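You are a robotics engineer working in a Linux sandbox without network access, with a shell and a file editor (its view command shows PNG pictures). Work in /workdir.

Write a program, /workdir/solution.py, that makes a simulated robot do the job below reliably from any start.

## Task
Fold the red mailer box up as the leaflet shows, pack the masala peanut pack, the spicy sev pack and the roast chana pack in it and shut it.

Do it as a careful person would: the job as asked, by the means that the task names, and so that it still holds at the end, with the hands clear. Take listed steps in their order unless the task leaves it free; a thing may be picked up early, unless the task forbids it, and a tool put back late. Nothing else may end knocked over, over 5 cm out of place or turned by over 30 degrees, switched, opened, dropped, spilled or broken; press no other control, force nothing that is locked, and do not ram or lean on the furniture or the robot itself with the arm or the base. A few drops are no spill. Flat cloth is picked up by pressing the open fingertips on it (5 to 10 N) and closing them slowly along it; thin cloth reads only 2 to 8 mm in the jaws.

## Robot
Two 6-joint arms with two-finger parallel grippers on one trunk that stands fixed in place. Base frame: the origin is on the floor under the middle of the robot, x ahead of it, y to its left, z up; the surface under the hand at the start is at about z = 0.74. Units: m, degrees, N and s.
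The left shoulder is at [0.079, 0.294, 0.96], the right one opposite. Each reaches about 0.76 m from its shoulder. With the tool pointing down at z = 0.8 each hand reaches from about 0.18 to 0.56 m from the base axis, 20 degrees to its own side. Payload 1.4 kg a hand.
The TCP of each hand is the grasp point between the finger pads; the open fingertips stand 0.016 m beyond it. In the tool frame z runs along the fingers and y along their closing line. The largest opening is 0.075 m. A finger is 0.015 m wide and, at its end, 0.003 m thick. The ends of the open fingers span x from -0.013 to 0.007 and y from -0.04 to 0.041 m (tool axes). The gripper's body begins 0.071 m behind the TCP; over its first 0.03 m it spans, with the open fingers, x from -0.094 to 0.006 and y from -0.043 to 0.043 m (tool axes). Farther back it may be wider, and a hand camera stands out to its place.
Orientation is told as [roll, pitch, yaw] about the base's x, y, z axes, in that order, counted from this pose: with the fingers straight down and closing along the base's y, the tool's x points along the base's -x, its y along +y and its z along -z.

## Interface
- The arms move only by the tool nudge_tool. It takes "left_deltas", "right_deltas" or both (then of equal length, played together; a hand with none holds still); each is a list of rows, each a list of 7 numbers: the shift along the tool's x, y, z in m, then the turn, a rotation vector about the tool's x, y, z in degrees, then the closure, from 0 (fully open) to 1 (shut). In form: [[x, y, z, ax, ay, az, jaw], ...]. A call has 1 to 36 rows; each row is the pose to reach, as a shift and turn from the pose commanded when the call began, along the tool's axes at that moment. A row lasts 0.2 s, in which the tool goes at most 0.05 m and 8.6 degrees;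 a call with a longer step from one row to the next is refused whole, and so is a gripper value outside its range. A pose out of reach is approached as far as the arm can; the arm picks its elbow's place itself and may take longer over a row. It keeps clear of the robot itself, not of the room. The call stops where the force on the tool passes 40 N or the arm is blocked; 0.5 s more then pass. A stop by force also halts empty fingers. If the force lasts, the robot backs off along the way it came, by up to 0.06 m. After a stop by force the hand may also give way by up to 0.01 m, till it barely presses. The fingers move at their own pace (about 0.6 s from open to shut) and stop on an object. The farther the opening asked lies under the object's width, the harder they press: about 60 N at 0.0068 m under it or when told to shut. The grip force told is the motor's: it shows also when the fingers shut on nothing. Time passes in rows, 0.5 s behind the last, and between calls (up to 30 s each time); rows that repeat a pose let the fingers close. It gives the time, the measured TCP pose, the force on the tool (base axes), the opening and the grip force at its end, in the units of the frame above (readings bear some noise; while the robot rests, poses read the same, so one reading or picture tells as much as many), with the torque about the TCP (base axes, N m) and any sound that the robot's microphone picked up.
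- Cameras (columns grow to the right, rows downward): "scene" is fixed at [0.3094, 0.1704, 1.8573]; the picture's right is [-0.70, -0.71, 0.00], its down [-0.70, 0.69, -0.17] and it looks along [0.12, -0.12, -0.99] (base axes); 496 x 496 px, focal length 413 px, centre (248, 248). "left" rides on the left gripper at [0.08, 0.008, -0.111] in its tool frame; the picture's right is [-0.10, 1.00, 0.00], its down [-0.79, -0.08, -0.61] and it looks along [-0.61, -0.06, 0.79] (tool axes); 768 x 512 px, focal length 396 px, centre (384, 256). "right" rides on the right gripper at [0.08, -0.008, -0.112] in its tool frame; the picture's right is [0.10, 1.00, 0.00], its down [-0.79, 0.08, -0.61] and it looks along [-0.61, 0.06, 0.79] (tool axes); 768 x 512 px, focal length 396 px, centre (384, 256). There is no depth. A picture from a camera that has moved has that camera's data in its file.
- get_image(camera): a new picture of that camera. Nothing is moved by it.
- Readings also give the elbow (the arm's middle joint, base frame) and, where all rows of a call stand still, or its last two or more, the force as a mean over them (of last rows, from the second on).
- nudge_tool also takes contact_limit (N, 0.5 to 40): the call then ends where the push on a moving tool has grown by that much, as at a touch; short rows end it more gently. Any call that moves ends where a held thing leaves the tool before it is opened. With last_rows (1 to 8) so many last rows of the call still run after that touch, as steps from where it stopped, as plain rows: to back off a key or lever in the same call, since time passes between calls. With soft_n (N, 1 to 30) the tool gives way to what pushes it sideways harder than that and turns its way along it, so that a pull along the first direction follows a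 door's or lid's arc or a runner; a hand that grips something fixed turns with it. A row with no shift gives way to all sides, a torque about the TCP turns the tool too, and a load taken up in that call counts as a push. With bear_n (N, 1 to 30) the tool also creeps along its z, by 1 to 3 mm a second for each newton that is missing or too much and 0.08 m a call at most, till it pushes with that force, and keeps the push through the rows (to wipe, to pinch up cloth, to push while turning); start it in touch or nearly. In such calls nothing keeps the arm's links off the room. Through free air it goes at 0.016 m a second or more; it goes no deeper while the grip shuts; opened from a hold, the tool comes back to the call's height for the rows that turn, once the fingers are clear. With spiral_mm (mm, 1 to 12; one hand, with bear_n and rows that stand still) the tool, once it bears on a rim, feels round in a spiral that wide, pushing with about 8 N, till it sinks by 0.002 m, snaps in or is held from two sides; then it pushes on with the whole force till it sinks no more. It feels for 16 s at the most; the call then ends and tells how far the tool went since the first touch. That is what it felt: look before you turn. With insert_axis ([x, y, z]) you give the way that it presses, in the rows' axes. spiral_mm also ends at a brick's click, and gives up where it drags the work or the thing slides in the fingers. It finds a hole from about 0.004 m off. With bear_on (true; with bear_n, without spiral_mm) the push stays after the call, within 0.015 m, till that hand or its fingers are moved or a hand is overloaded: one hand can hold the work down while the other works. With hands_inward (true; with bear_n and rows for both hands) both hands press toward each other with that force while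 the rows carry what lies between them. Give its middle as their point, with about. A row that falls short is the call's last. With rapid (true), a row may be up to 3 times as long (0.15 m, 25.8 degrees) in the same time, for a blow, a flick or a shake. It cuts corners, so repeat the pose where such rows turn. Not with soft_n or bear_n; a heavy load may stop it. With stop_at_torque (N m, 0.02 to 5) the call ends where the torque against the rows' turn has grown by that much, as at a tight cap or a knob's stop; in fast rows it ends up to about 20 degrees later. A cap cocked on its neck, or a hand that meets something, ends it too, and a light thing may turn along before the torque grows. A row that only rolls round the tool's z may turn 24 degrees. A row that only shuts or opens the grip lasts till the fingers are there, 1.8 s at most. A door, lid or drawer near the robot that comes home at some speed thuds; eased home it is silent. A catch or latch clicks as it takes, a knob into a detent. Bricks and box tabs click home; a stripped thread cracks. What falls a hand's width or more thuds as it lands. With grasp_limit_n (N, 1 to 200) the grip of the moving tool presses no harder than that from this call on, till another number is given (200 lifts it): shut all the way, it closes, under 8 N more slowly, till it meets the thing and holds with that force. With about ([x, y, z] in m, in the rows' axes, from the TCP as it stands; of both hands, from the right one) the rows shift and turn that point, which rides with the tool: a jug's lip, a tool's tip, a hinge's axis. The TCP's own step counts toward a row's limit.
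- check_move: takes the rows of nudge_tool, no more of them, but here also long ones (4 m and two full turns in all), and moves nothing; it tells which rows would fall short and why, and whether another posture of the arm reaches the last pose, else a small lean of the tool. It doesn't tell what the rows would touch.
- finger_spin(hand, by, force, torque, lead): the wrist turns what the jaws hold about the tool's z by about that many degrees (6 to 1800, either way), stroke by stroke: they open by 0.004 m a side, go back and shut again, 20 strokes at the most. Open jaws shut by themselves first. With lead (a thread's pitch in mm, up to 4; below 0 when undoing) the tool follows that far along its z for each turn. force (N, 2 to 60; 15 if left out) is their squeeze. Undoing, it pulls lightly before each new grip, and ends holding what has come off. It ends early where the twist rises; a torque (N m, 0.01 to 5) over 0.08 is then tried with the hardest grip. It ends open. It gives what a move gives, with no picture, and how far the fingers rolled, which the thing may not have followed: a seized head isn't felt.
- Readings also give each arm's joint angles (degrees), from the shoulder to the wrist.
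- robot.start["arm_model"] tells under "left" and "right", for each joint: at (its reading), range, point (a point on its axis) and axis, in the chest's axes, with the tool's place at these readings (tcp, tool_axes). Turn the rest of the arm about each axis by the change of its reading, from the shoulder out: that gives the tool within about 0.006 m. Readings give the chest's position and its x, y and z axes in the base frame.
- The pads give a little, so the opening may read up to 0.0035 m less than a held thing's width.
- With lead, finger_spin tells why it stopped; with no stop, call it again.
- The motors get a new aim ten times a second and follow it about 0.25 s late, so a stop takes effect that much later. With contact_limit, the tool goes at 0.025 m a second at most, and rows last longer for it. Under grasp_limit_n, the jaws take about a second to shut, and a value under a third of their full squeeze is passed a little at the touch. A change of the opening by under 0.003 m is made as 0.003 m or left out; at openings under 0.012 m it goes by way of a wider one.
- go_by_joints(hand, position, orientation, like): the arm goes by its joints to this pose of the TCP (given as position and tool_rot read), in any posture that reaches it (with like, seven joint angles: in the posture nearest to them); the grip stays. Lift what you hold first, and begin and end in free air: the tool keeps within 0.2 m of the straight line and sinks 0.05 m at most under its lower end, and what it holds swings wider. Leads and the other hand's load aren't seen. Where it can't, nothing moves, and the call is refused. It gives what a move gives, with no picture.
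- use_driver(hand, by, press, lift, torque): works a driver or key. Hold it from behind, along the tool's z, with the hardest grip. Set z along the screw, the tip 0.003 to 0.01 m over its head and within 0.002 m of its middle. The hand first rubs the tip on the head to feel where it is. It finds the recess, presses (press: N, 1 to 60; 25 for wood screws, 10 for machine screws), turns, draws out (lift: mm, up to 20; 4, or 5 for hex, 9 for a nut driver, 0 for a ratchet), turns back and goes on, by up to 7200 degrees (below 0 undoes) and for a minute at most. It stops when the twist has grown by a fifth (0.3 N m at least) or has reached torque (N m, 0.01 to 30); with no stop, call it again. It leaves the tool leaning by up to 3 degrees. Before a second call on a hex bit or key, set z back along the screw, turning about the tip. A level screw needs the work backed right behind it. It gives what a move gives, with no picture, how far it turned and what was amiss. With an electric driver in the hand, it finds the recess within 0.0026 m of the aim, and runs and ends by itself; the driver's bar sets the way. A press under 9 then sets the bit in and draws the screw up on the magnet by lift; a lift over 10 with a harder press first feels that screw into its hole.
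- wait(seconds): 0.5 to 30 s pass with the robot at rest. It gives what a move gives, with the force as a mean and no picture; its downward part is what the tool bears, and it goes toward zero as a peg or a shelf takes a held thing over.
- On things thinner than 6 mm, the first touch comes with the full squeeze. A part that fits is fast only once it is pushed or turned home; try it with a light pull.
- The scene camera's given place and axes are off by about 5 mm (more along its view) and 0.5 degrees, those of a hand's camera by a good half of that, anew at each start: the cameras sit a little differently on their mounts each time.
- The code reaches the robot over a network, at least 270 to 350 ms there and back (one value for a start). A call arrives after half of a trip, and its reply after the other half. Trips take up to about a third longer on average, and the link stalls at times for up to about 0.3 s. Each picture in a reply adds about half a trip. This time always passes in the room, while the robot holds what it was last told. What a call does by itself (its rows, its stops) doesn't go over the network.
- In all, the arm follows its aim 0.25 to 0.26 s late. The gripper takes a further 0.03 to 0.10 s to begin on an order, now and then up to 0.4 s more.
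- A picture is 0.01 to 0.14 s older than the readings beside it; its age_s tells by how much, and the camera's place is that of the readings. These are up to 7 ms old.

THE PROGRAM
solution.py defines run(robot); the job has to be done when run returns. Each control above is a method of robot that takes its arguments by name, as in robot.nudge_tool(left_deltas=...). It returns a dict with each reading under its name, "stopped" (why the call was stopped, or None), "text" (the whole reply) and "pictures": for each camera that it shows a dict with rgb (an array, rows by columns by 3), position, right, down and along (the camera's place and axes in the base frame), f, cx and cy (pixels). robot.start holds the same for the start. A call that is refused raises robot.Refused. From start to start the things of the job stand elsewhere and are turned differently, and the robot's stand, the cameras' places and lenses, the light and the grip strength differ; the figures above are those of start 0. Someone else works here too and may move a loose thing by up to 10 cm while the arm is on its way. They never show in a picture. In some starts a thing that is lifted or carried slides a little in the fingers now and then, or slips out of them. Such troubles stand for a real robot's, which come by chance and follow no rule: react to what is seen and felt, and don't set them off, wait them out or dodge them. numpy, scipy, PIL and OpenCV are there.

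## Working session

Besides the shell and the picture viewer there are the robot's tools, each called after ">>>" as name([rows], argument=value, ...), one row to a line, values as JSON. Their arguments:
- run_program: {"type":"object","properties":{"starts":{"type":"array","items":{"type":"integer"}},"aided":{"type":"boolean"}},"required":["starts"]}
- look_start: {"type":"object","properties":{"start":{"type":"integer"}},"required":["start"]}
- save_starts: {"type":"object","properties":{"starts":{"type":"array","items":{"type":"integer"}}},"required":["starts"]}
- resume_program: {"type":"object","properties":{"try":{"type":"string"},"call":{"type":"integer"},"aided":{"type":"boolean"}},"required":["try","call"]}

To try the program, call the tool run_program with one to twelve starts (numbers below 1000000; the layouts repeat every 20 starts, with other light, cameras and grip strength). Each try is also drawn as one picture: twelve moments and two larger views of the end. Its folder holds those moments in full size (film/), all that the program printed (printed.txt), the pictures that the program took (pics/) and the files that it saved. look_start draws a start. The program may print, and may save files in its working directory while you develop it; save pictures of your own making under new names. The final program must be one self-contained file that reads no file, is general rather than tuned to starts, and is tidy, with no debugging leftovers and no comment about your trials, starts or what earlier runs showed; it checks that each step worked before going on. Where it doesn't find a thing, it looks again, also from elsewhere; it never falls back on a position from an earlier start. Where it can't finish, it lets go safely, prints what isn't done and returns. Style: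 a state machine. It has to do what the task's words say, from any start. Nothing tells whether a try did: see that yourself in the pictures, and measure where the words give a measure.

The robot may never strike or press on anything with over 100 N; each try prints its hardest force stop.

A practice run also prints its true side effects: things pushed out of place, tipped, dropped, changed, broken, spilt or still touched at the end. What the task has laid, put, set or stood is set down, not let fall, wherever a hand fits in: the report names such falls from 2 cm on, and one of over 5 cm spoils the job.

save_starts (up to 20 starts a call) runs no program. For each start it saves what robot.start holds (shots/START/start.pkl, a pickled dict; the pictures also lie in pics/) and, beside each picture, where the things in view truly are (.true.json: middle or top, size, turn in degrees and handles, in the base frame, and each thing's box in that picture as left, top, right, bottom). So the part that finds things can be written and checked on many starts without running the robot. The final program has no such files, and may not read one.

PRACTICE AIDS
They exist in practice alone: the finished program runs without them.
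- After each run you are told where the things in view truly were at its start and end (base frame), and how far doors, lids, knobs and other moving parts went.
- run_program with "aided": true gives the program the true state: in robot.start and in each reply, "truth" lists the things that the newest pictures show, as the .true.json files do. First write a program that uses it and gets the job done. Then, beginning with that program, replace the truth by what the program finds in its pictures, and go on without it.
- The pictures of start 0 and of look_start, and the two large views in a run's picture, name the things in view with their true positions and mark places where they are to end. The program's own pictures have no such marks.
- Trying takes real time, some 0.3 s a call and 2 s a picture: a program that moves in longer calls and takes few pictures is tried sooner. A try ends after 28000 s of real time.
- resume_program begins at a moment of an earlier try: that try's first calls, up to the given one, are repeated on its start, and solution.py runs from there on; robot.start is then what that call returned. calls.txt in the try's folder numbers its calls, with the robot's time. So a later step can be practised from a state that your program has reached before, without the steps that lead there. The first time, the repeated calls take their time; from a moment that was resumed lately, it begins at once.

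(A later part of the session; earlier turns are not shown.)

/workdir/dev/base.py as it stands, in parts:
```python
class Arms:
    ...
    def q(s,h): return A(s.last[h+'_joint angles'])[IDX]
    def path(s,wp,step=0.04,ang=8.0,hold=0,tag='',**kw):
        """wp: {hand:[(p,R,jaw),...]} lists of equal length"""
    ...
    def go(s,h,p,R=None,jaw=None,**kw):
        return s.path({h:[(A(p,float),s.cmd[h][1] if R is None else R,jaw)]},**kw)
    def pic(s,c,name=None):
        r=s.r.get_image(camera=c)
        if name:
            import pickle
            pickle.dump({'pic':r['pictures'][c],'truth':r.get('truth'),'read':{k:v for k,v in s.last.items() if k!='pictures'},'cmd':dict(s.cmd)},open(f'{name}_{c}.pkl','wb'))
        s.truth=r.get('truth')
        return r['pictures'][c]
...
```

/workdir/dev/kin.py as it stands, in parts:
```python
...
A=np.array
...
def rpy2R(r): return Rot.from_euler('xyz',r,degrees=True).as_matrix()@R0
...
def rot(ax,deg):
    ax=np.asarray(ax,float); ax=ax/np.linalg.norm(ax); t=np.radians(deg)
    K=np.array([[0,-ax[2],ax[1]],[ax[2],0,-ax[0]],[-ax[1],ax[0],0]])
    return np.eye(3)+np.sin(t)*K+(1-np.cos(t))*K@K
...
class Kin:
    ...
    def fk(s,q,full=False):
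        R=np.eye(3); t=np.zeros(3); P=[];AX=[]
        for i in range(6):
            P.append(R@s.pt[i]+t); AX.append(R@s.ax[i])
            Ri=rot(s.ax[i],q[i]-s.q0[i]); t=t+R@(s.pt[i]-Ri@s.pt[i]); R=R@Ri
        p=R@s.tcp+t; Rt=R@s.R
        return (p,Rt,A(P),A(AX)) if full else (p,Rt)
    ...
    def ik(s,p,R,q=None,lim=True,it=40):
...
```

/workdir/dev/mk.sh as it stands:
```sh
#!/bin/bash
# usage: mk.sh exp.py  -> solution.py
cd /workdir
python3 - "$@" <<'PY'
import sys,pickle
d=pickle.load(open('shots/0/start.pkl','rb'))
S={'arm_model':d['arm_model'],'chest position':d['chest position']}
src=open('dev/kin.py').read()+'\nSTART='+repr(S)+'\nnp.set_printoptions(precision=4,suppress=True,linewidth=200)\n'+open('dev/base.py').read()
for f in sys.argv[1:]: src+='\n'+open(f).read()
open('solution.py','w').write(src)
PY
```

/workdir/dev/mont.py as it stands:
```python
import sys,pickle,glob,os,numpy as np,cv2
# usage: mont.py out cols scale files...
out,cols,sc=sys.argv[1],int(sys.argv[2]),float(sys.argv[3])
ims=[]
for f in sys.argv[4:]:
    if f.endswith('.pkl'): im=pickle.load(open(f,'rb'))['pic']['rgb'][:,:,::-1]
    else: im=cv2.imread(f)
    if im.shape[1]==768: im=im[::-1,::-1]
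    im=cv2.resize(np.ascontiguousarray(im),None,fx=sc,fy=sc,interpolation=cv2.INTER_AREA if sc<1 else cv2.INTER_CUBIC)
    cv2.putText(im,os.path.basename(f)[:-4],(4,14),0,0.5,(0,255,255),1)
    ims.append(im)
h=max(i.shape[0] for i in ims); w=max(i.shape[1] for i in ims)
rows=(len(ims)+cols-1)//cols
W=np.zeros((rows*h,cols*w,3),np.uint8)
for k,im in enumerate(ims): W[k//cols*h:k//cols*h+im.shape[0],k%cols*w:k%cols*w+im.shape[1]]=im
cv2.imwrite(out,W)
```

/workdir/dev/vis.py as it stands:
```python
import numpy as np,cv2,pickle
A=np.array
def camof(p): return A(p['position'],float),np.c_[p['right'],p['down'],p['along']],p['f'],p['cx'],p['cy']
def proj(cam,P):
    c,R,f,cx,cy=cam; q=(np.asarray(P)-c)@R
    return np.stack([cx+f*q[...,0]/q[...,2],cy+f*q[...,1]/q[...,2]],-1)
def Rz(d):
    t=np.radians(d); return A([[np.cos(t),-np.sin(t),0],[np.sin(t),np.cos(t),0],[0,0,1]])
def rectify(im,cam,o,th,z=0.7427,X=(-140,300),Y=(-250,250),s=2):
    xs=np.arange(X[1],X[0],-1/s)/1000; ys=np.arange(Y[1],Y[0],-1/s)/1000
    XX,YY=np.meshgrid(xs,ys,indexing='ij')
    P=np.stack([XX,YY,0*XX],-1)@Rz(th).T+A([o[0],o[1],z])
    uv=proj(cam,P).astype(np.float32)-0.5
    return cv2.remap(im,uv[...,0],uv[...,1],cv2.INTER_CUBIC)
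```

View /workdir/pics/a.png

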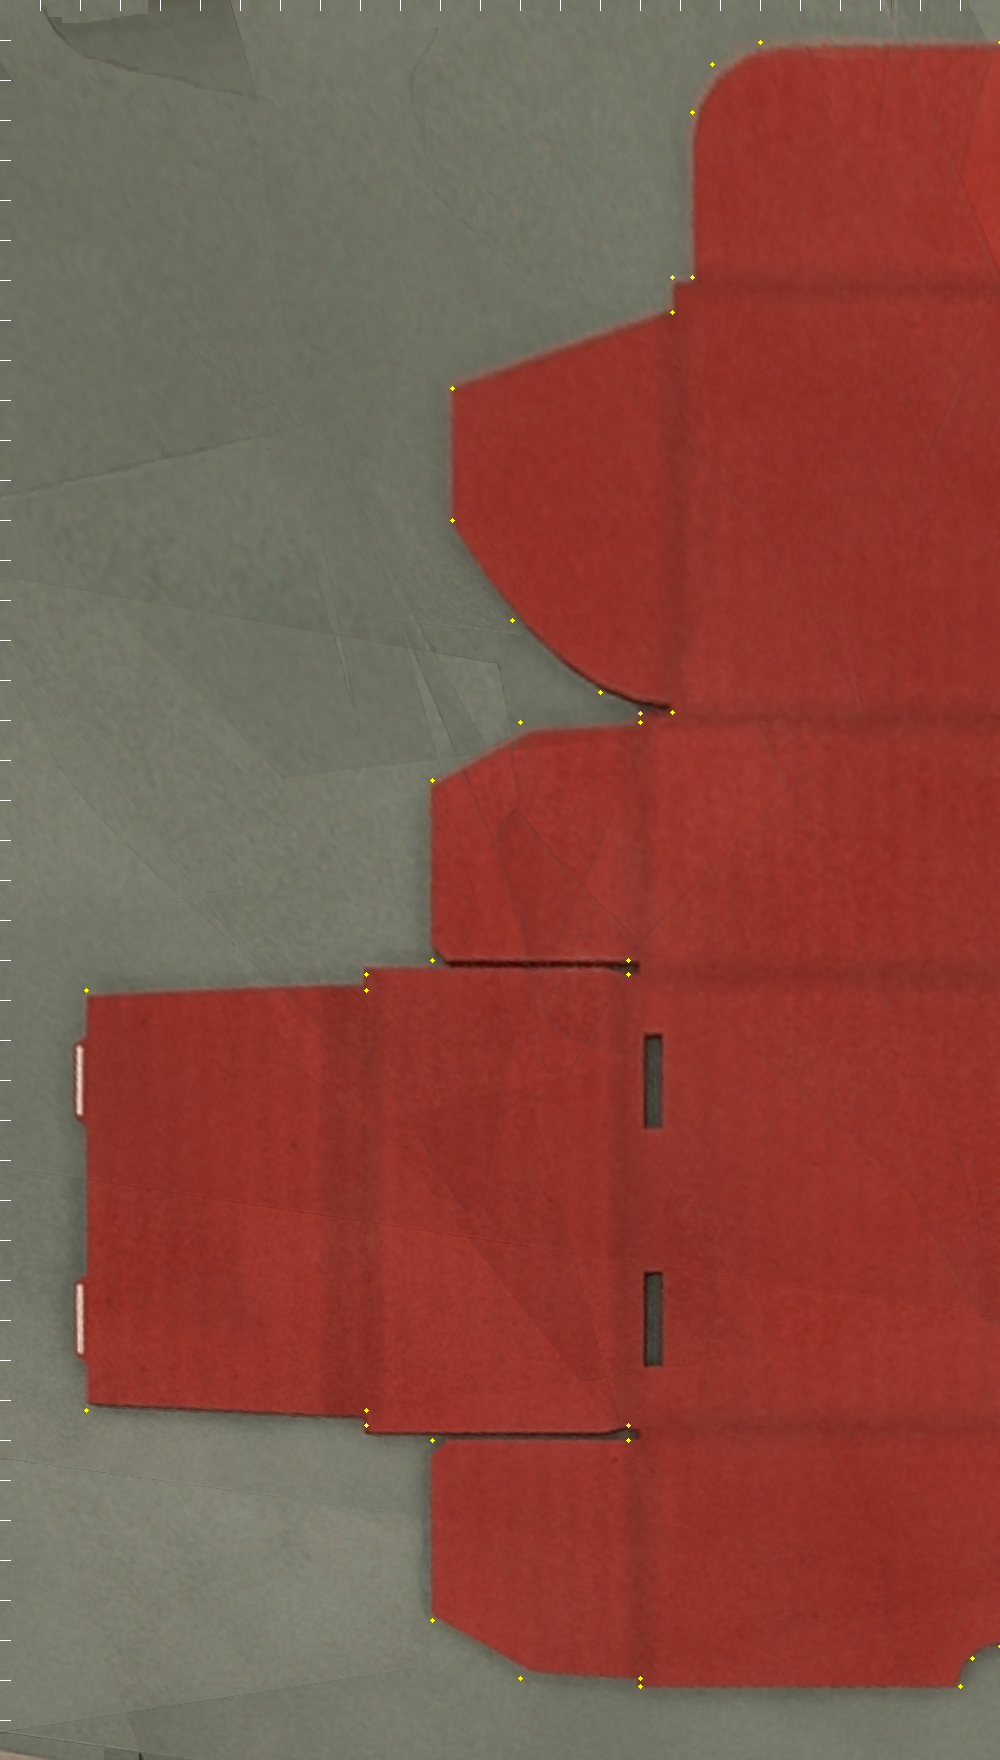

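```bash
cd /workdir && python3 - <<'EOF'
s=open('dev/base.py').read()
s=s.replace('print(','log(')
s='''_LOG=open('log.txt','w')
def log(*a):
    print(*a,file=_LOG); _LOG.flush()
'''+s
open('dev/base.py','w').write(s)
EOF
cat > dev/e2.py <<'EOF'
def run(robot):
    a=Arms(robot)
    # left camera looks steeply down; right gripper lies level below it
    RL=rpy2R([0,0,0])
    z=A([0.45,0.89,0.0]); RR=frame(z,[-0.89,0.45,0])
    log(RR)
    a.go('left',[0.44,0.24,0.96],RL,0)
    a.go('right',[0.40,-0.1,0.90],frame([0.45,0.6,-0.6],[-0.89,0.45,0]),0)
    for k,roll in enumerate((0,45,90,-45,-90)):
        R=RR@rot([0,0,1],roll)
        axis=A([0.45,0.2,0.86])
        p=axis+R@A([0.044,0,0])
        log(roll,a.K['right'].ik(p,R,a.q('right')))
        if k==0: a.go('left',[0.48,0.22,1.0],rpy2R([0,-8,0]),0)
        a.go('right',p,R,0,hold=3); a.pic('left',f'o{k}')
        a.go('right',p,R,1,hold=3); a.pic('left',f'c{k}')
EOF
cat > /tmp/t.py <<'EOF'
import sys; sys.path.insert(0,'dev')
from kin import *
import pickle
d=pickle.load(open('shots/0/start.pkl','rb'))
np.set_printoptions(precision=3,suppress=True,linewidth=200)
K=Kin(d,'right'); KL=Kin(d,'left')
def frame(z,y):
    z=A(z,float); z/=np.linalg.norm(z); y=A(y,float); y=y-z*(y@z); y/=np.linalg.norm(y)
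    return np.c_[np.cross(y,z),y,z]
RR=frame([0.45,0.89,0.0],[-0.89,0.45,0])
for roll in (0,45,90,-45,-90):
    R=RR@rot([0,0,1],roll); p=A([0.45,0.2,0.86])+R@A([0.044,0,0]); print(roll,K.ik(p,R,A([40,40,60,0,90,0])))
print(KL.ik(A([0.48,0.22,1.0]),rpy2R([0,-8,0])))
EOF
python3 /tmp/t.py
```

```text
0 (array([ 48.162,  65.177,  95.271, -70.446,  74.987,   0.001]), np.float64(6.691428305087135e-07))
45 (array([ 48.156,  65.176,  95.268, -70.441,  74.982,  45.   ]), np.float64(5.263608428063635e-07))
90 (array([ 48.151,  65.183,  95.262, -70.44 ,  74.978,  90.   ]), np.float64(4.7988263155149424e-08))
-45 (array([ 48.165,  65.183,  95.27 , -70.451,  74.989, -45.   ]), np.float64(1.4044378819955116e-06))
-90 (array([ 48.164,  65.193,  95.265, -70.454,  74.987, -90.   ]), np.float64(8.570995326487954e-08))
(array([10.283, 44.066, 37.657, 88.   , 91.428, 10.191]), np.float64(0.013236617164302146))
```

```bash
cd /workdir && cat > dev/e2.py <<'EOF'
def run(robot):
    a=Arms(robot)
    RL=rpy2R([0,-45,-65]); pL=A([0.42,0.20,1.03])
    c=pL+RL@A([0.08,0.008,-0.111]); al=RL@A([-0.61,-0.06,0.79]); dn=RL@A([-0.79,-0.08,-0.61])
    ray=al-0.36*dn; ray/=np.linalg.norm(ray)
    mid=c+0.34*ray
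    z=np.cross(ray,[0,0,-1.]); z/=np.linalg.norm(z); z*=np.sign(z[0])
    RR=frame(z,ray); 
    if RR[2,0]>0: RR=frame(z,-ray)
    log(mid,z,a.K['left'].ik(pL,RL))
    if robot.start.get('dry'): 
        for roll in (0,45,90,-45,-90):
            R=RR@rot([0,0,1],roll); log(roll,a.K['right'].ik(mid+0.09*z+R@A([0.044,0,0]),R,A([30,40,60,-40,90,0])))
        return
    a.go('left',pL,RL,0)
    a.go('right',[0.45,-0.25,0.97],rpy2R([0,-40,20]),0)
    for k,roll in enumerate((0,45,90,-45,-90)):
        R=RR@rot([0,0,1],roll)
        p=mid+0.09*z+R@A([0.044,0,0])
        a.go('right',p,R,0,hold=3); a.pic('left',f'o{k}')
        a.go('right',p,R,1,hold=3); a.pic('left',f'c{k}')
EOF
dev/mk.sh dev/e2.py; cat > dev/dry.py <<'EOF'
import pickle,sys,os
os.chdir('/tmp'); sys.path.insert(0,'/workdir')
import solution
class R: pass
r=R(); r.start=pickle.load(open('/workdir/shots/0/start.pkl','rb')); r.start['dry']=1
solution.run(r); print(open('/tmp/log.txt').read())
EOF
python3 dev/dry.py
```

```text
[0.4889 0.0474 0.897 ] [0.9198 0.3925 0.    ] (array([  3.806 ,   4.5058,  94.2073,  55.5566,  51.7194, -52.1213]), np.float64(2.88461033823936e-08))
0 (array([ 41.5157,  59.5113,  95.5719, -65.0808, 108.4118,  27.1153]), np.float64(8.806340508748485e-06))
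45 (array([ 41.5098,  59.5125,  95.5737, -65.0826, 108.4069,  72.1156]), np.float64(3.334512637337459e-07))
90 (array([ 41.507 ,  59.5188,  95.5738, -65.0877, 108.404 , 117.1161]), np.float64(4.7926713033840535e-08))
-45 (array([ 41.5205,  59.5166,  95.5668, -65.0812, 108.4152, -17.8848]), np.float64(1.1461998639295187e-05))
-90 (array([ 41.5221,  59.5275,  95.5589, -65.0832, 108.4159, -62.8845]), np.float64(2.4492312838063444e-07))
```

>>> run_program(starts=[0], aided=true)

```text
start 0: the program ran to its end; ended at 36 s after 22 calls; force stops 0; side effects: none; picture: runs/004_start0/film.png
truly, at the start (base frame, m): red mailer box middle [0.424, 0.196, 0.741], turned -102.0 degrees; masala peanut pack middle [0.352, -0.226, 0.757], turned -77.0 degrees; red mailer box inside top [0.427, 0.195, 0.743], turned -102.0 degrees; spicy sev pack middle [0.426, -0.205, 0.757], turned -74.0 degrees; roast chana pack middle [0.499, -0.184, 0.757], turned -71.0 degrees; red mailer box front wall middle [0.337, 0.214, 0.741], turned to 0.0 degrees (shut 90.0, open 0.0); red mailer box right front ear middle [0.314, 0.101, 0.741], turned to -0.0 degrees (shut 90.0, open 0.0); red mailer box right outer wall middle [0.398, 0.072, 0.741], turned to -0.0 degrees (shut 90.0, open 0.0); red mailer box left front ear middle [0.361, 0.326, 0.741], turned to -0.0 degrees (shut 90.0, open 0.0); red mailer box right wall top middle [0.391, 0.037, 0.741], turned to 0.0 degrees (shut 90.0, open 0.0); red mailer box back wall middle [0.511, 0.178, 0.741], turned to -0.0 degrees (shut 90.0, open 0.0); red mailer box left outer wall middle [0.449, 0.319, 0.741], turned to -0.0 degrees (shut 90.0, open 0.0); red mailer box right back ear middle [0.486, 0.065,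 0.741], turned to 0.0 degrees (shut 90.0, open 0.0); red mailer box right inner wall middle [0.384, 0.003, 0.741], turned to 0.0 degrees (shut 90.0, open 0.0); red mailer box left wall top middle [0.456, 0.354, 0.741], turned to 0.0 degrees (shut 90.0, open 0.0); red mailer box left back ear middle [0.533, 0.291, 0.741], turned to 0.0 degrees (shut 90.0, open 0.0)
truly, at the end (base frame, m): red mailer box middle [0.424, 0.196, 0.741], turned -102.0 degrees; masala peanut pack middle [0.352, -0.226, 0.757], turned -77.0 degrees; spicy sev pack middle [0.426, -0.205, 0.757], turned -74.0 degrees; roast chana pack middle [0.499, -0.184, 0.757], turned -71.0 degrees; red mailer box right lid wing middle [0.575, 0.056, 0.741], turned to 0.0 degrees (shut 90.0, open 0.0); red mailer box right back ear middle [0.486, 0.065, 0.741], turned to 0.0 degrees (shut 90.0, open 0.0); red mailer box lid middle [0.596, 0.16, 0.741], turned to -0.0 degrees (shut 90.0, open 0.0); red mailer box tuck flap middle [0.678, 0.143, 0.741], turned to -0.0 degrees (shut 90.0, open 0.0); red mailer box back wall middle [0.511, 0.178, 0.741], turned to -0.0 degrees (shut 90.0, open 0.0); red mailer box right outer wall middle [0.398, 0.072, 0.741], turned to -0.0 degrees (shut 90.0, open 0.0); red mailer box right wall top middle [0.391, 0.037, 0.741], turned to 0.0 degrees (shut 90.0, open 0.0); red mailer box right inner wall middle [0.384, 0.003, 0.741], turned to 0.0 degrees (shut 90.0, open 0.0); red mailer box left lid wing middle [0.618, 0.264, 0.741], turned to 0.0 degrees (shut 90.0, open 0.0); red mailer box left back ear middle [0.533, 0.291, 0.741], turned to 0.0 degrees (shut 90.0, open 0.0); red mailer box front wall middle [0.337, 0.214, 0.741], turned to 0.0 degrees (shut 90.0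, open 0.0); mailer leaflet middle [0.849, 0.183, 0.873], turned -95.0 degrees
truly, parts that move: red mailer box front wall turns from 90 (shut) to 0 (open) degrees: 0 at the start, 0 to 0 on the way, 0 at the end; red mailer box right front ear turns from 90 (shut) to 0 (open) degrees: -0 at the start, -0 to -0 on the way, -0 at the end; red mailer box right outer wall turns from 90 (shut) to 0 (open) degrees: -0 at the start, -0 to -0 on the way, -0 at the end; red mailer box left front ear turns from 90 (shut) to 0 (open) degrees: -0 at the start, -0 to -0 on the way, -0 at the end; red mailer box right wall top turns from 90 (shut) to 0 (open) degrees: 0 at the start, 0 to 0 on the way, 0 at the end; red mailer box back wall turns from 90 (shut) to 0 (open) degrees: -0 at the start, -0 to -0 on the way, -0 at the end; red mailer box left outer wall turns from 90 (shut) to 0 (open) degrees: -0 at the start, -0 to -0 on the way, -0 at the end; red mailer box right back ear turns from 90 (shut) to 0 (open) degrees: 0 at the start, 0 to 0 on the way, 0 at the end
```

```bash
cd /workdir && cat > /tmp/t.py <<'EOF'
import sys; sys.path.insert(0,'dev')
from vis import *
from kin import *
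ims=[]
def ortho(name,ax):
    D=pickle.load(open(f'runs/004_start0/{name}_left.pkl','rb')); p=D['pic']; cam=camof(p)
    c,R,f,cx,cy=cam
    pr=A(D['read']['right_position']); Rr=rpy2R(D['read']['right_tool_rot'])
    s=3
    zs=np.arange(-220,40,1/s)/1000; us=np.arange(-110,110,1/s)/1000
    U,Z=np.meshgrid(us,zs,indexing='ij')
    if ax=='x': P=np.stack([U,0*U,Z],-1)
    else: P=np.stack([0*U-0.03,U,Z],-1)
    uv=proj(cam,P@Rr.T+pr).astype(np.float32)-0.5
    im=cv2.remap(p['rgb'][:,:,::-1].copy(),uv[...,0],uv[...,1],cv2.INTER_CUBIC)
    im=(255*(im/255.)**0.55).astype(np.uint8)
    for z in range(-220,40,20):
        for u in range(-100,110,20): cv2.circle(im,((z+220)*s,(u+110)*s),3 if z==0 or u==0 else 1,(0,255,255),-1)
    cv2.putText(im,name+' '+ax,(4,14),0,0.5,(0,255,255),1)
    return im
cv2.imwrite('pics/a.png',np.vstack([np.hstack([ortho('c0','x'),ortho('o0','x')]),np.hstack([ortho('c2','y'),ortho('o2','y')]),np.hstack([ortho('c4','y'),ortho('o4','y')])]))
EOF
python3 /tmp/t.py
```

```text
(no output)
```

View /workdir/pics/a.png

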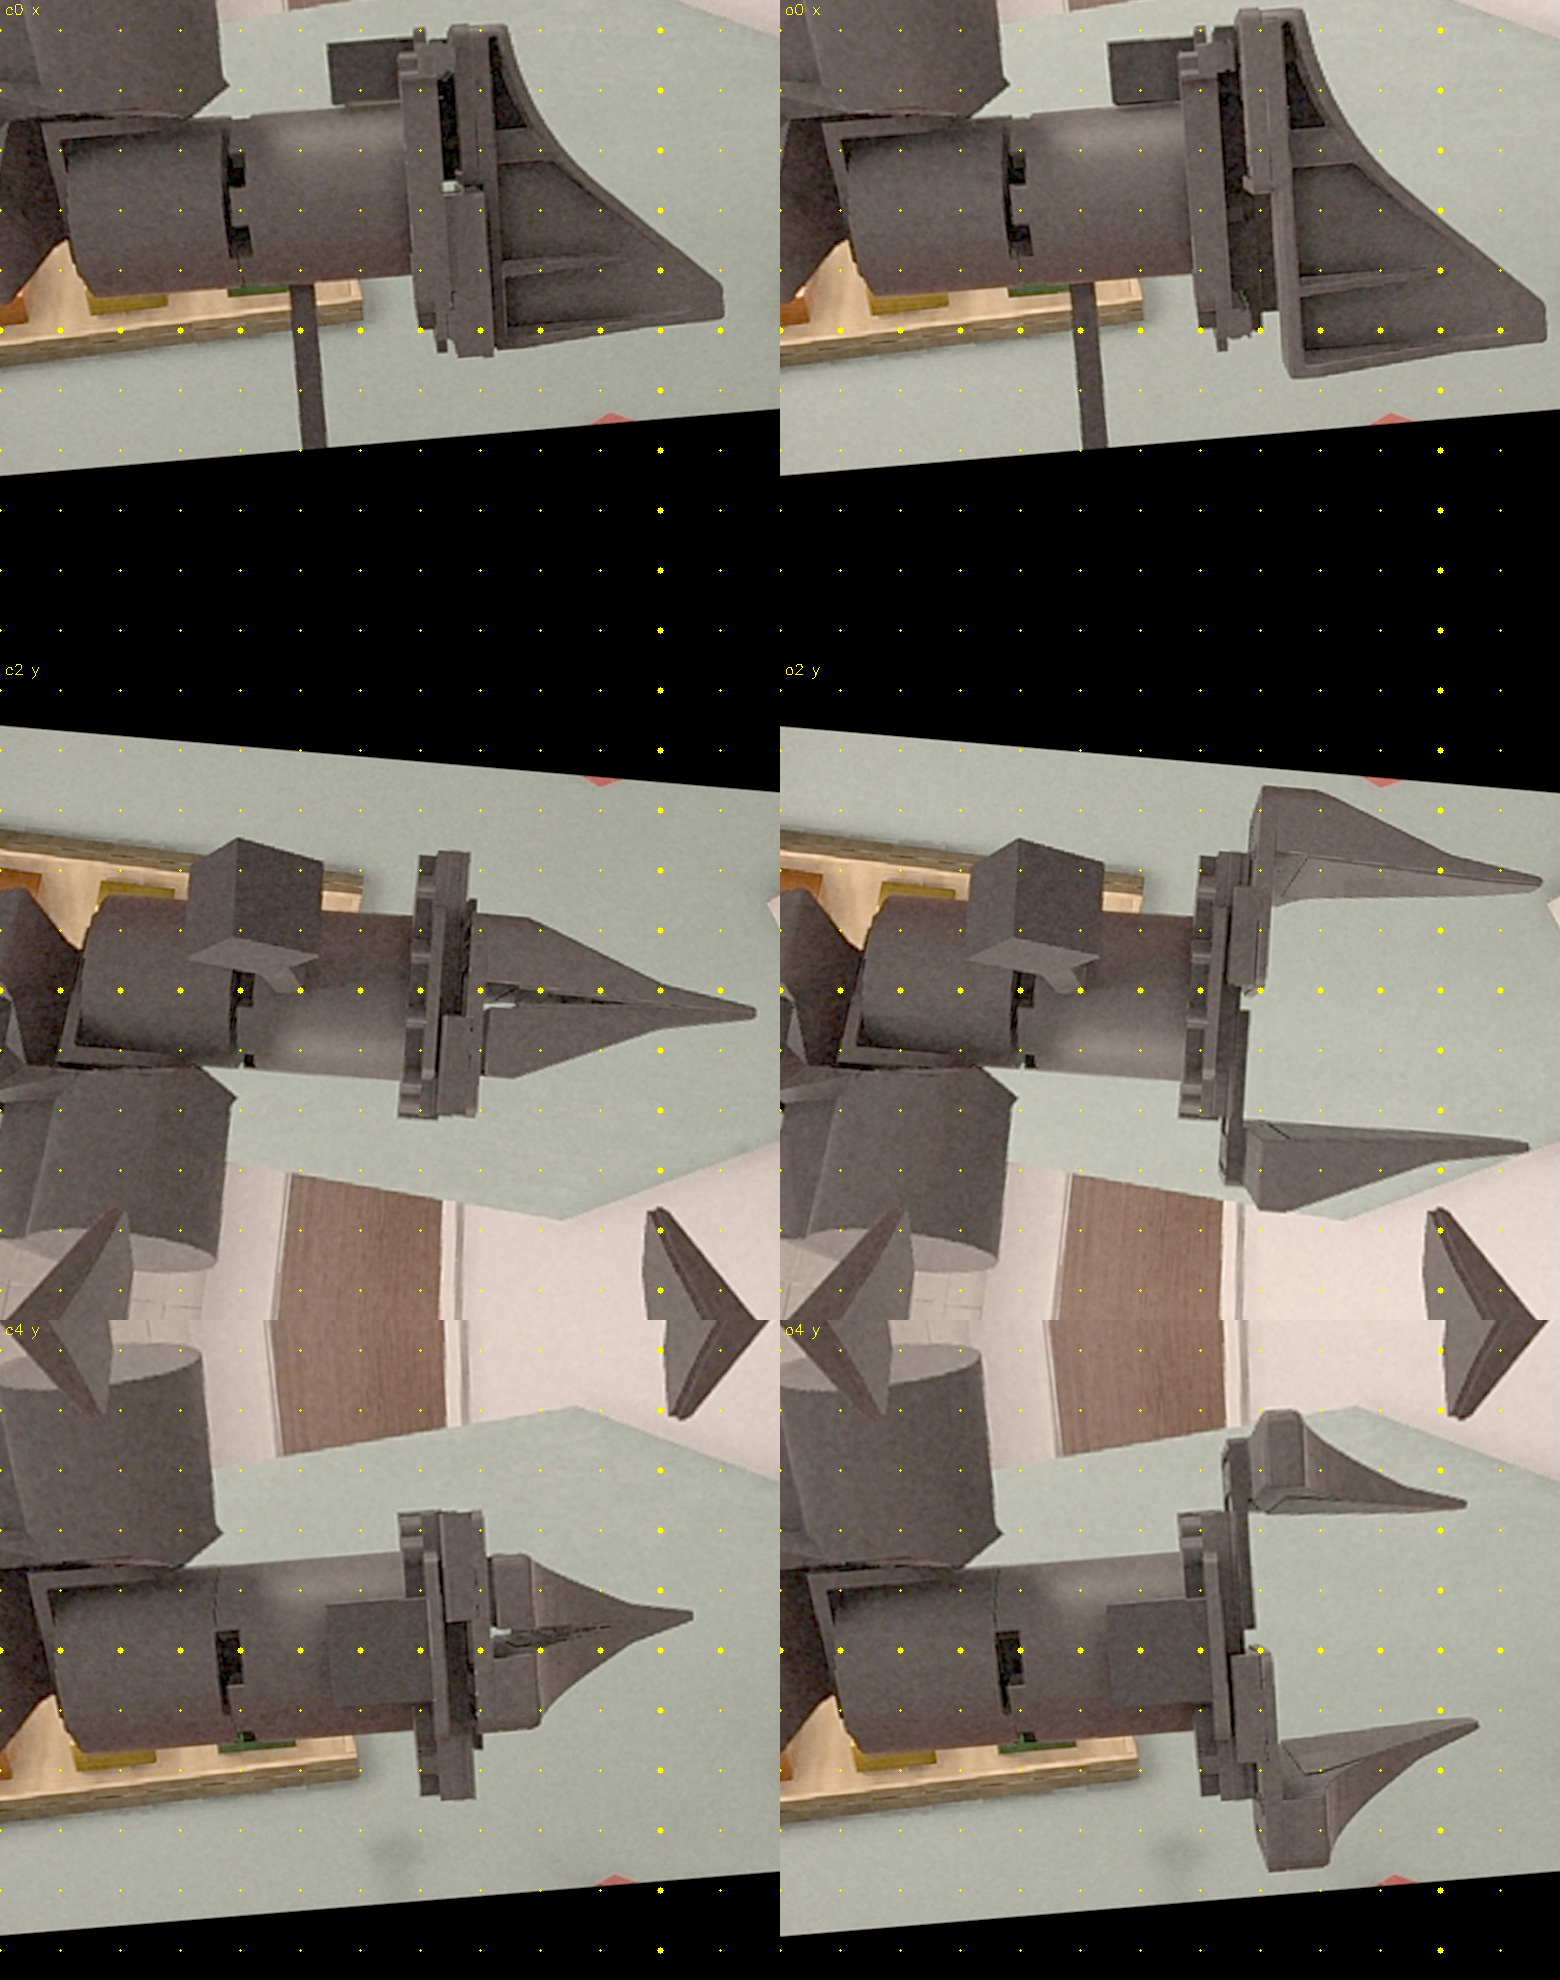

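```bash
cd /workdir
cat >> dev/base.py <<'EOF'
def Rz(d): return rot([0,0,1],d)
def angles(a,cam='scene',name=None):
    a.pic(cam,name)
    T=a.truth or []
    s=' '.join(f"{t['name'][15:].replace(' ','_')}={t['now']:.0f}" for t in T if 'now' in t)
    b=[t for t in T if t['name']=='red mailer box']
    log('   ANG',s,(b[0]['centre'],b[0]['yaw'],b[0]['tilt']) if b else '')
EOF
cat > dev/e3.py <<'EOF'
def run(robot):
    a=Arms(robot)
    O=A([0.424,0.196,0.74]); B=Rz(-11.7)
    def P(x,y,z): return O+B@A([x,y,z])/1000
    def tcp(tip,R): return tip-R@A([0,0,0.016])
    RR=frame([0.4,0.45,-0.8],[-0.75,0.66,0])
    e=np.radians(40)
    RL=B@frame([0,-np.cos(e),-np.sin(e)],[0,np.cos(np.pi/2-e),-np.sin(np.pi/2-e)])
    log(a.K['right'].ik(tcp(P(0,-40,0),RR),RR),a.K['left'].ik(tcp(P(0,245,0),RL),RL),RL)
    if robot.start.get('dry'): return
    a.go('left',tcp(P(0,245,120),RL),RL,1)
    a.go('right',tcp(P(0,-200,150),RR),RR,1)
    a.path({'left':[(tcp(P(0,245,20),RL),RL,1)],'right':[(tcp(P(0,-40,20),RR),RR,1)]})
    for z in (10,5,0,-5,-10,-15):
        a.path({'right':[(tcp(P(0,-40,z),RR),RR,1)]},hold=2,tag=f'z{z}')
    for z in (10,5,0,-3,-6):
        a.path({'left':[(tcp(P(0,245,z),RL),RL,1)]},hold=2,tag=f'z{z}')
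    angles(a,'left','a0')
    for y in (235,230,225,220,210,200):
        a.path({'left':[(tcp(P(0,y,-6),RL),RL,1)]},hold=2,step=0.005,tag=f'y{y}')
        angles(a,'left',f'a{y}')
    for y,z in ((200,5),(195,15),(190,30),(180,50)):
        a.path({'left':[(tcp(P(0,y,z),RL),RL,1)]},hold=2,step=0.005,tag=f'y{y}z{z}')
        angles(a,'left',f'b{z}')
EOF
dev/mk.sh dev/e3.py; python3 dev/dry.py
```

```text
(array([52.6601, 57.9236, 76.5699,  8.6208, 92.5823,  3.208 ]), np.float64(6.940053702646539e-07)) (array([-28.559 ,  87.7625,  22.    ,  81.5383,  54.0983, -52.3408]), np.float64(0.09828480300482202)) [[-0.9792  0.1303 -0.1553]
 [ 0.2028  0.6294 -0.7501]
 [ 0.     -0.766  -0.6428]]
```

```bash
cd /workdir && cat >> dev/kin.py <<'EOF'
LO=A([-148,-88,2,-88,2,-118.]); HI=A([173,118,175,88,178,118.])
def aik(h,p,R):
    """closed-form joint angles (None when too far)"""
    sg=1 if h=='left' else -1
    z=R[:,2]; W=p+R@A([-0.044,0,-0.166])-A([0.06,0.3*sg,0.96])
    az=np.arctan2(W[1],W[0]); u=A([np.cos(az),np.sin(az),0]); n=A([-u[1],u[0],0])
    zr,zn=z@u,z@n; dn=np.hypot(zr,z[2]); pitch=np.arctan2(-z[2],zr)
    r=W@u-0.02-0.074*np.cos(pitch); hh=W[2]+0.074*np.sin(pitch)
    L1,L2=0.264,np.hypot(0.245,0.06); D=np.hypot(r,hh)
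    if D>=L1+L2 or D<0.03: return None
    a1=np.arctan2(hh,r)+np.arccos((L1*L1+D*D-L2*L2)/(2*L1*D))
    a2=np.arctan2(hh-L1*np.sin(a1),r-L1*np.cos(a1))-np.arctan2(0.06,0.245)
    q2=90-np.degrees(a1); q3=90-np.degrees(a2)-q2; q4=np.degrees(pitch+a2)
    q5=90+sg*np.degrees(np.arctan2(zn,dn))
    x0=-(np.sin(pitch)*u+np.cos(pitch)*A([0,0,1.]))
    q6=-sg*np.degrees(np.arctan2(np.cross(x0,R[:,0])@z,x0@R[:,0]))
    return A([-sg*np.degrees(az),q2,q3,q4,q5,q6])
def margin(h,p,R):
    q=aik(h,p,R)
    return -99. if q is None else float(np.minimum(q-LO,HI-q).min())
EOF
cat > /tmp/t.py <<'EOF'
import sys; sys.path.insert(0,'dev')
from kin import *
import pickle
d=pickle.load(open('shots/0/start.pkl','rb'))
np.set_printoptions(precision=2,suppress=True,linewidth=200)
for h in ('left','right'):
  K=Kin(d,h)
  for q in ([10,40,70,50,60,30],[-30,60,50,10,120,-70]):
    print(q,aik(h,*K.fk(q)))
EOF
python3 /tmp/t.py
```

```text
[10, 40, 70, 50, 60, 30] [10.03 40.05 69.97 49.96 60.01 30.03]
[-30, 60, 50, 10, 120, -70] [-30.01  60.08  49.87  10.05 119.99 -70.01]
[10, 40, 70, 50, 60, 30] [10.01 40.03 70.01 49.96 60.   30.  ]
[-30, 60, 50, 10, 120, -70] [-30.02  60.12  49.8   10.08 119.99 -70.01]
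```

```bash
cd /workdir && cat >> dev/base.py <<'EOF'
def tool(az,el,roll):
    """fingers point to azimuth az, el degrees below level; roll 0: camera under/behind, closing line level; +-90: closing line in the vertical plane"""
    return Rz(az)@rpy2R([0,el-90,0])@rot([0,0,1],roll)
def tcp(tip,R): return tip-R@A([0,0,0.016])
EOF
cat > dev/e3.py <<'EOF'
def run(robot):
    a=Arms(robot)
    O=A([0.424,0.196,0.74]); B=Rz(-11.7)
    def P(x,y,z): return O+B@A([x,y,z])/1000
    RR=tool(50,53,0)
    RL=B@tool(0,50,90)
    log(aik('right',tcp(P(0,-40,0),RR),RR),aik('left',tcp(P(-70,200,0),RL),RL),aik('left',tcp(P(-70,200,100),RL),RL),RL)
    if robot.start.get('dry'): return
    a.go('left',tcp(P(-65,200,120),RL),RL,1)
    a.go('right',tcp(P(0,-200,150),RR),RR,1)
    a.path({'left':[(tcp(P(-65,200,20),RL),RL,1)],'right':[(tcp(P(0,-40,20),RR),RR,1)]})
    for z in (10,5,0,-5,-10,-15):
        a.path({'right':[(tcp(P(0,-40,z),RR),RR,1)]},hold=2,tag=f'z{z}')
    for z in (10,5,0,-3,-6):
        a.path({'left':[(tcp(P(-65,200,z),RL),RL,1)]},hold=2,tag=f'z{z}')
    angles(a,'left','a0')
    for x in (-55,-50,-45,-40,-30):
        a.path({'left':[(tcp(P(x,200,-6),RL),RL,1)]},hold=2,step=0.005,tag=f'x{x}')
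        angles(a,'left',f'a{-x}')
    for y,z in ((200,5),(195,15),(190,30),(180,50)):
        a.path({'left':[(tcp(P(-30,y,z),RL),RL,1)]},hold=2,step=0.005,tag=f'y{y}z{z}')
        angles(a,'left',f'b{z}')
EOF
dev/mk.sh dev/e3.py; python3 dev/dry.py
```

```text
[52.3866 57.9117 76.6852  8.427  91.436   1.9064] [ -22.1872   29.5544  155.7683  -40.1825   68.9985 -117.2263] [ -22.1872   -1.1974  151.7338   -5.3962   68.9985 -117.2263] [[ 0.2028  0.7501  0.6294]
 [ 0.9792 -0.1553 -0.1303]
 [-0.      0.6428 -0.766 ]]
```

```bash
cd /workdir && sed -i 's/RL=B@tool(0,50,90)/RL=B@tool(0,50,-90)/' dev/e3.py && dev/mk.sh dev/e3.py; python3 dev/dry.py
```

```text
[52.3866 57.9117 76.6852  8.427  91.436   1.9064] [-36.8803  33.2566 140.2503 -22.5425  61.1828  49.032 ] [-36.8803  11.0171 136.6788   3.2685  61.1828  49.032 ] [[-0.2028 -0.7501  0.6294]
 [-0.9792  0.1553 -0.1303]
 [-0.     -0.6428 -0.766 ]]
```

>>> run_program(starts=[0], aided=true)

```text
start 0: the program ran to its end; ended at 45 s after 33 calls; force stops 0; side effects: gift is still touched; picture: runs/005_start0/film.png
truly, at the start (base frame, m): red mailer box middle [0.424, 0.196, 0.741], turned -102.0 degrees; masala peanut pack middle [0.352, -0.226, 0.757], turned -77.0 degrees; red mailer box inside top [0.427, 0.195, 0.743], turned -102.0 degrees; spicy sev pack middle [0.426, -0.205, 0.757], turned -74.0 degrees; roast chana pack middle [0.499, -0.184, 0.757], turned -71.0 degrees; red mailer box front wall middle [0.337, 0.214, 0.741], turned to 0.0 degrees (shut 90.0, open 0.0); red mailer box right front ear middle [0.314, 0.101, 0.741], turned to -0.0 degrees (shut 90.0, open 0.0); red mailer box right outer wall middle [0.398, 0.072, 0.741], turned to -0.0 degrees (shut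 90.0, open 0.0); red mailer box left front ear middle [0.361, 0.326, 0.741], turned to -0.0 degrees (shut 90.0, open 0.0); red mailer box right wall top middle [0.391, 0.037, 0.741], turned to 0.0 degrees (shut 90.0, open 0.0); red mailer box back wall middle [0.511, 0.178, 0.741], turned to -0.0 degrees (shut 90.0, open 0.0); red mailer box left outer wall middle [0.449, 0.319, 0.741], turned to -0.0 degrees (shut 90.0, open 0.0); red mailer box right back ear middle [0.486, 0.065, 0.741], turned to 0.0 degrees (shut 90.0, open 0.0); red mailer box right inner wall middle [0.384, 0.003, 0.741], turned to 0.0 degrees (shut 90.0, open 0.0); red mailer box left wall top middle [0.456, 0.354, 0.741], turned to 0.0 degrees (shut 90.0, open 0.0); red mailer box left back ear middle [0.533, 0.291, 0.741], turned to 0.0 degrees (shut 90.0, open 0.0)
truly, at the end (base frame, m): red mailer box middle [0.436, 0.2, 0.741], turned -107.0 degrees; masala peanut pack middle [0.352, -0.226, 0.757], turned -77.0 degrees; spicy sev pack middle [0.426, -0.205, 0.757], turned -74.0 degrees; roast chana pack middle [0.499, -0.184, 0.757], turned -71.0 degrees; red mailer box right outer wall middle [0.399, 0.079, 0.742], turned to 0.0 degrees (shut 90.0, open 0.0); red mailer box left front ear middle [0.386, 0.335, 0.742], turned to 0.0 degrees (shut 90.0, open 0.0); red mailer box left wall top middle [0.484, 0.354, 0.742], turned to -0.0 degrees (shut 90.0, open 0.0); red mailer box left inner wall middle [0.494, 0.388, 0.742], turned to 0.0 degrees (shut 90.0, open 0.0); red mailer box front wall middle [0.351, 0.226, 0.742], turned to 0.0 degrees (shut 90.0, open 0.0); red mailer box left outer wall middle [0.473, 0.32, 0.742], turned to 0.0 degrees (shut 90.0, open 0.0); red mailer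 box back wall middle [0.521, 0.173, 0.741], turned to -0.0 degrees (shut 90.0, open 0.0); red mailer box right front ear middle [0.318, 0.116, 0.742], turned to 0.0 degrees (shut 90.0, open 0.0); red mailer box right back ear middle [0.486, 0.064, 0.742], turned to 0.0 degrees (shut 90.0, open 0.0); red mailer box right wall top middle [0.388, 0.045, 0.742], turned to -0.0 degrees (shut 90.0, open 0.0); red mailer box right inner wall middle [0.377, 0.011, 0.742], turned to -0.0 degrees (shut 90.0, open 0.0); red mailer box left back ear middle [0.554, 0.283, 0.742], turned to 0.0 degrees (shut 90.0, open 0.0)
truly, parts that move: red mailer box front wall turns from 90 (shut) to 0 (open) degrees: 0 at the start, 0 to 0 on the way, 0 at the end; red mailer box right front ear turns from 90 (shut) to 0 (open) degrees: -0 at the start, -0 to -0 on the way, 0 at the end; red mailer box right outer wall turns from 90 (shut) to 0 (open) degrees: -0 at the start, -0 to -0 on the way, 0 at the end; red mailer box left front ear turns from 90 (shut) to 0 (open) degrees: -0 at the start, -0 to -0 on the way, 0 at the end; red mailer box right wall top turns from 90 (shut) to 0 (open) degrees: 0 at the start, 0 to 0 on the way, -0 at the end; red mailer box back wall turns from 90 (shut) to 0 (open) degrees: -0 at the start, -0 to -0 on the way, -0 at the end; red mailer box left outer wall turns from 90 (shut) to 0 (open) degrees: -0 at the start, -0 to -0 on the way, 0 at the end; red mailer box right back ear turns from 90 (shut) to 0 (open) degrees: 0 at the start, 0 to 0 on the way, 0 at the end
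```

```bash
cd /workdir && R=runs/005_start0; grep -v -e mean -e ANG $R/log.txt | cut -c1-170; python3 dev/mont.py pics/a.png 3 0.6 $R/a0_left.pkl $R/a50_left.pkl $R/a30_left.pkl $R/b5_left.pkl $R/b15_left.pkl $R/b50_left.pkl
```

```text
[52.3866 57.9117 76.6852  8.427  91.436   1.9064] [-36.8803  33.2566 140.2503 -22.5425  61.1828  49.032 ] [-36.8803  11.0171 136.6788   3.2685  61.1828  49.032 ] [[-0.202
 [-0.9792  0.1553 -0.1303]
 [-0.     -0.6428 -0.766 ]]
t2.9  l p[0.3901 0.4067 0.8734] e[-0.7 -0.4  1.1] eR[ 0.4 -0.1 -0.3] F[0.2, -0.9, 0.4] w0.0 g46.1
t6.6  r p[ 0.3751 -0.0083  0.9024] e[-2.2 -1.1 -0.4] eR[0.1 0.4 0. ] F[-1.9, -2.3, -1.0] w0.0 g46.2
t8.6  l p[0.3916 0.408  0.7734] e[0.8 0.9 1.1] eR[ 0.3 -0.1 -0.2] F[-0.2, 0.2, 0.2] w0.0 g46.2
t8.6  r p[0.4107 0.1486 0.7755] e[ 1.  -0.9  2.7] eR[ 0.4  0.  -0.2] F[-2.2, -4.2, 0.8] w0.0 g46.3
t10.0 z10 r p[0.4097 0.1495 0.7658] e[0. 0. 3.] eR[ 0.1 -0.  -0. ] F[0.3, 1.0, -0.6] w0.0 g45.3
t11.4 z5 r p[0.4097 0.1494 0.7614] e[ 0.  -0.1  3.6] eR[ 0.1  0.1 -0. ] F[-0.2, -0.5, 0.6] w0.0 g45.8
t12.8 z0 r p[0.4111 0.1513 0.7604] e[1.4 1.8 7.6] eR[ 0.6 -0.4 -0. ] F[0.4, -0.7, 0.8] w0.0 g46.4
t14.2 z-5 r p[0.4126 0.1528 0.7595] e[ 2.9  3.3 11.7] eR[ 0.9 -0.6  0. ] F[-0.7, -1.8, 1.3] w0.0 g46.3
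t15.7 z-10 r p[0.4143 0.1557 0.7595] e[ 4.6  6.2 16.7] eR[ 1.6 -1.1 -0.1] F[-1.7, -1.0, 2.3] w0.0 g46.2
t17.1 z-15 r p[0.4163 0.1581 0.7593] e[ 6.6  8.6 21.5] eR[ 2.1 -1.6 -0.1] F[-0.5, -1.7, 3.9] w0.0 g46.1
t18.5 z10 l p[0.3909 0.4072 0.7631] e[0.1 0.1 0.8] eR[ 0.3 -0.1 -0.2] F[0.3, 0.5, 0.0] w0.0 g45.9
t19.9 z5 l p[0.3906 0.4071 0.7582] e[-0.2 -0.   0.9] eR[ 0.2  0.1 -0.2] F[0.6, 0.6, 1.5] w0.0 g46.0
t21.4 z0 l p[0.3905 0.4065 0.7546] e[-0.3 -0.6  2.3] eR[ 0.1 -0.  -0.3] F[-1.3, -0.4, 3.6] w0.0 g46.0
t22.8 z-3 l p[0.3904 0.4063 0.7543] e[-0.4 -0.8  5. ] eR[-0.3 -0.3 -0.3] F[-3.9, -0.2, 5.1] w0.0 g46.4
t24.2 z-6 l p[0.3906 0.4062 0.7539] e[-0.2 -0.9  7.6] eR[-0.7 -0.7 -0.4] F[-5.3, 0.7, 8.1] w0.0 g46.0
t26.4 x-55 l p[0.393  0.4062 0.7538] e[-7.6  1.1  7.5] eR[-1.6 -0.1  0.3] F[-8.5, 1.4, 9.8] w0.0 g46.3
t28.3 x-50 l p[0.3959 0.4064 0.7539] e[-9.6  2.3  7.6] eR[-1.9  0.3  0.6] F[-9.3, 2.4, 11.6] w0.0 g46.2
t30.4 x-45 l p[0.401  0.4068 0.7539] e[-9.4  3.7  7.6] eR[-1.5  0.4  0.8] F[-8.9, 2.7, 10.4] w0.0 g45.7
t32.3 x-40 l p[0.4174 0.4044 0.7555] e[2.1 2.4 9.2] eR[ 0.1 -1.2 -0. ] F[-1.1, 1.5, 3.8] w0.0 g46.6
t34.6 x-30 l p[0.429  0.403  0.7554] e[3.9 3.  9.1] eR[-0.2 -1.7 -0.1] F[-1.8, 1.5, 3.6] w0.0 g46.2
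t36.9 y200z5 l p[0.4256 0.3997 0.7569] e[ 0.5 -0.3 -0.4] eR[-0.6 -0.2 -0.1] F[0.6, 0.9, -0.3] w0.0 g46.2
t39.2 y195z15 l p[0.4244 0.3953 0.7658] e[ 0.3  0.2 -1.5] eR[-0.  -0.2 -0.3] F[0.6, -0.6, 0.0] w0.0 g45.8
t41.7 y190z30 l p[0.4235 0.3901 0.7815] e[ 0.4 -0.1 -0.8] eR[-0.  -0.2 -0.3] F[0.2, -0.1, -0.3] w0.0 g46.4
t44.4 y180z50 l p[0.4219 0.3812 0.8022] e[ 0.8  0.8 -0.1] eR[ 0.1 -0.2 -0.3] F[0.3, 0.7, 0.4] w0.0 g45.8
```

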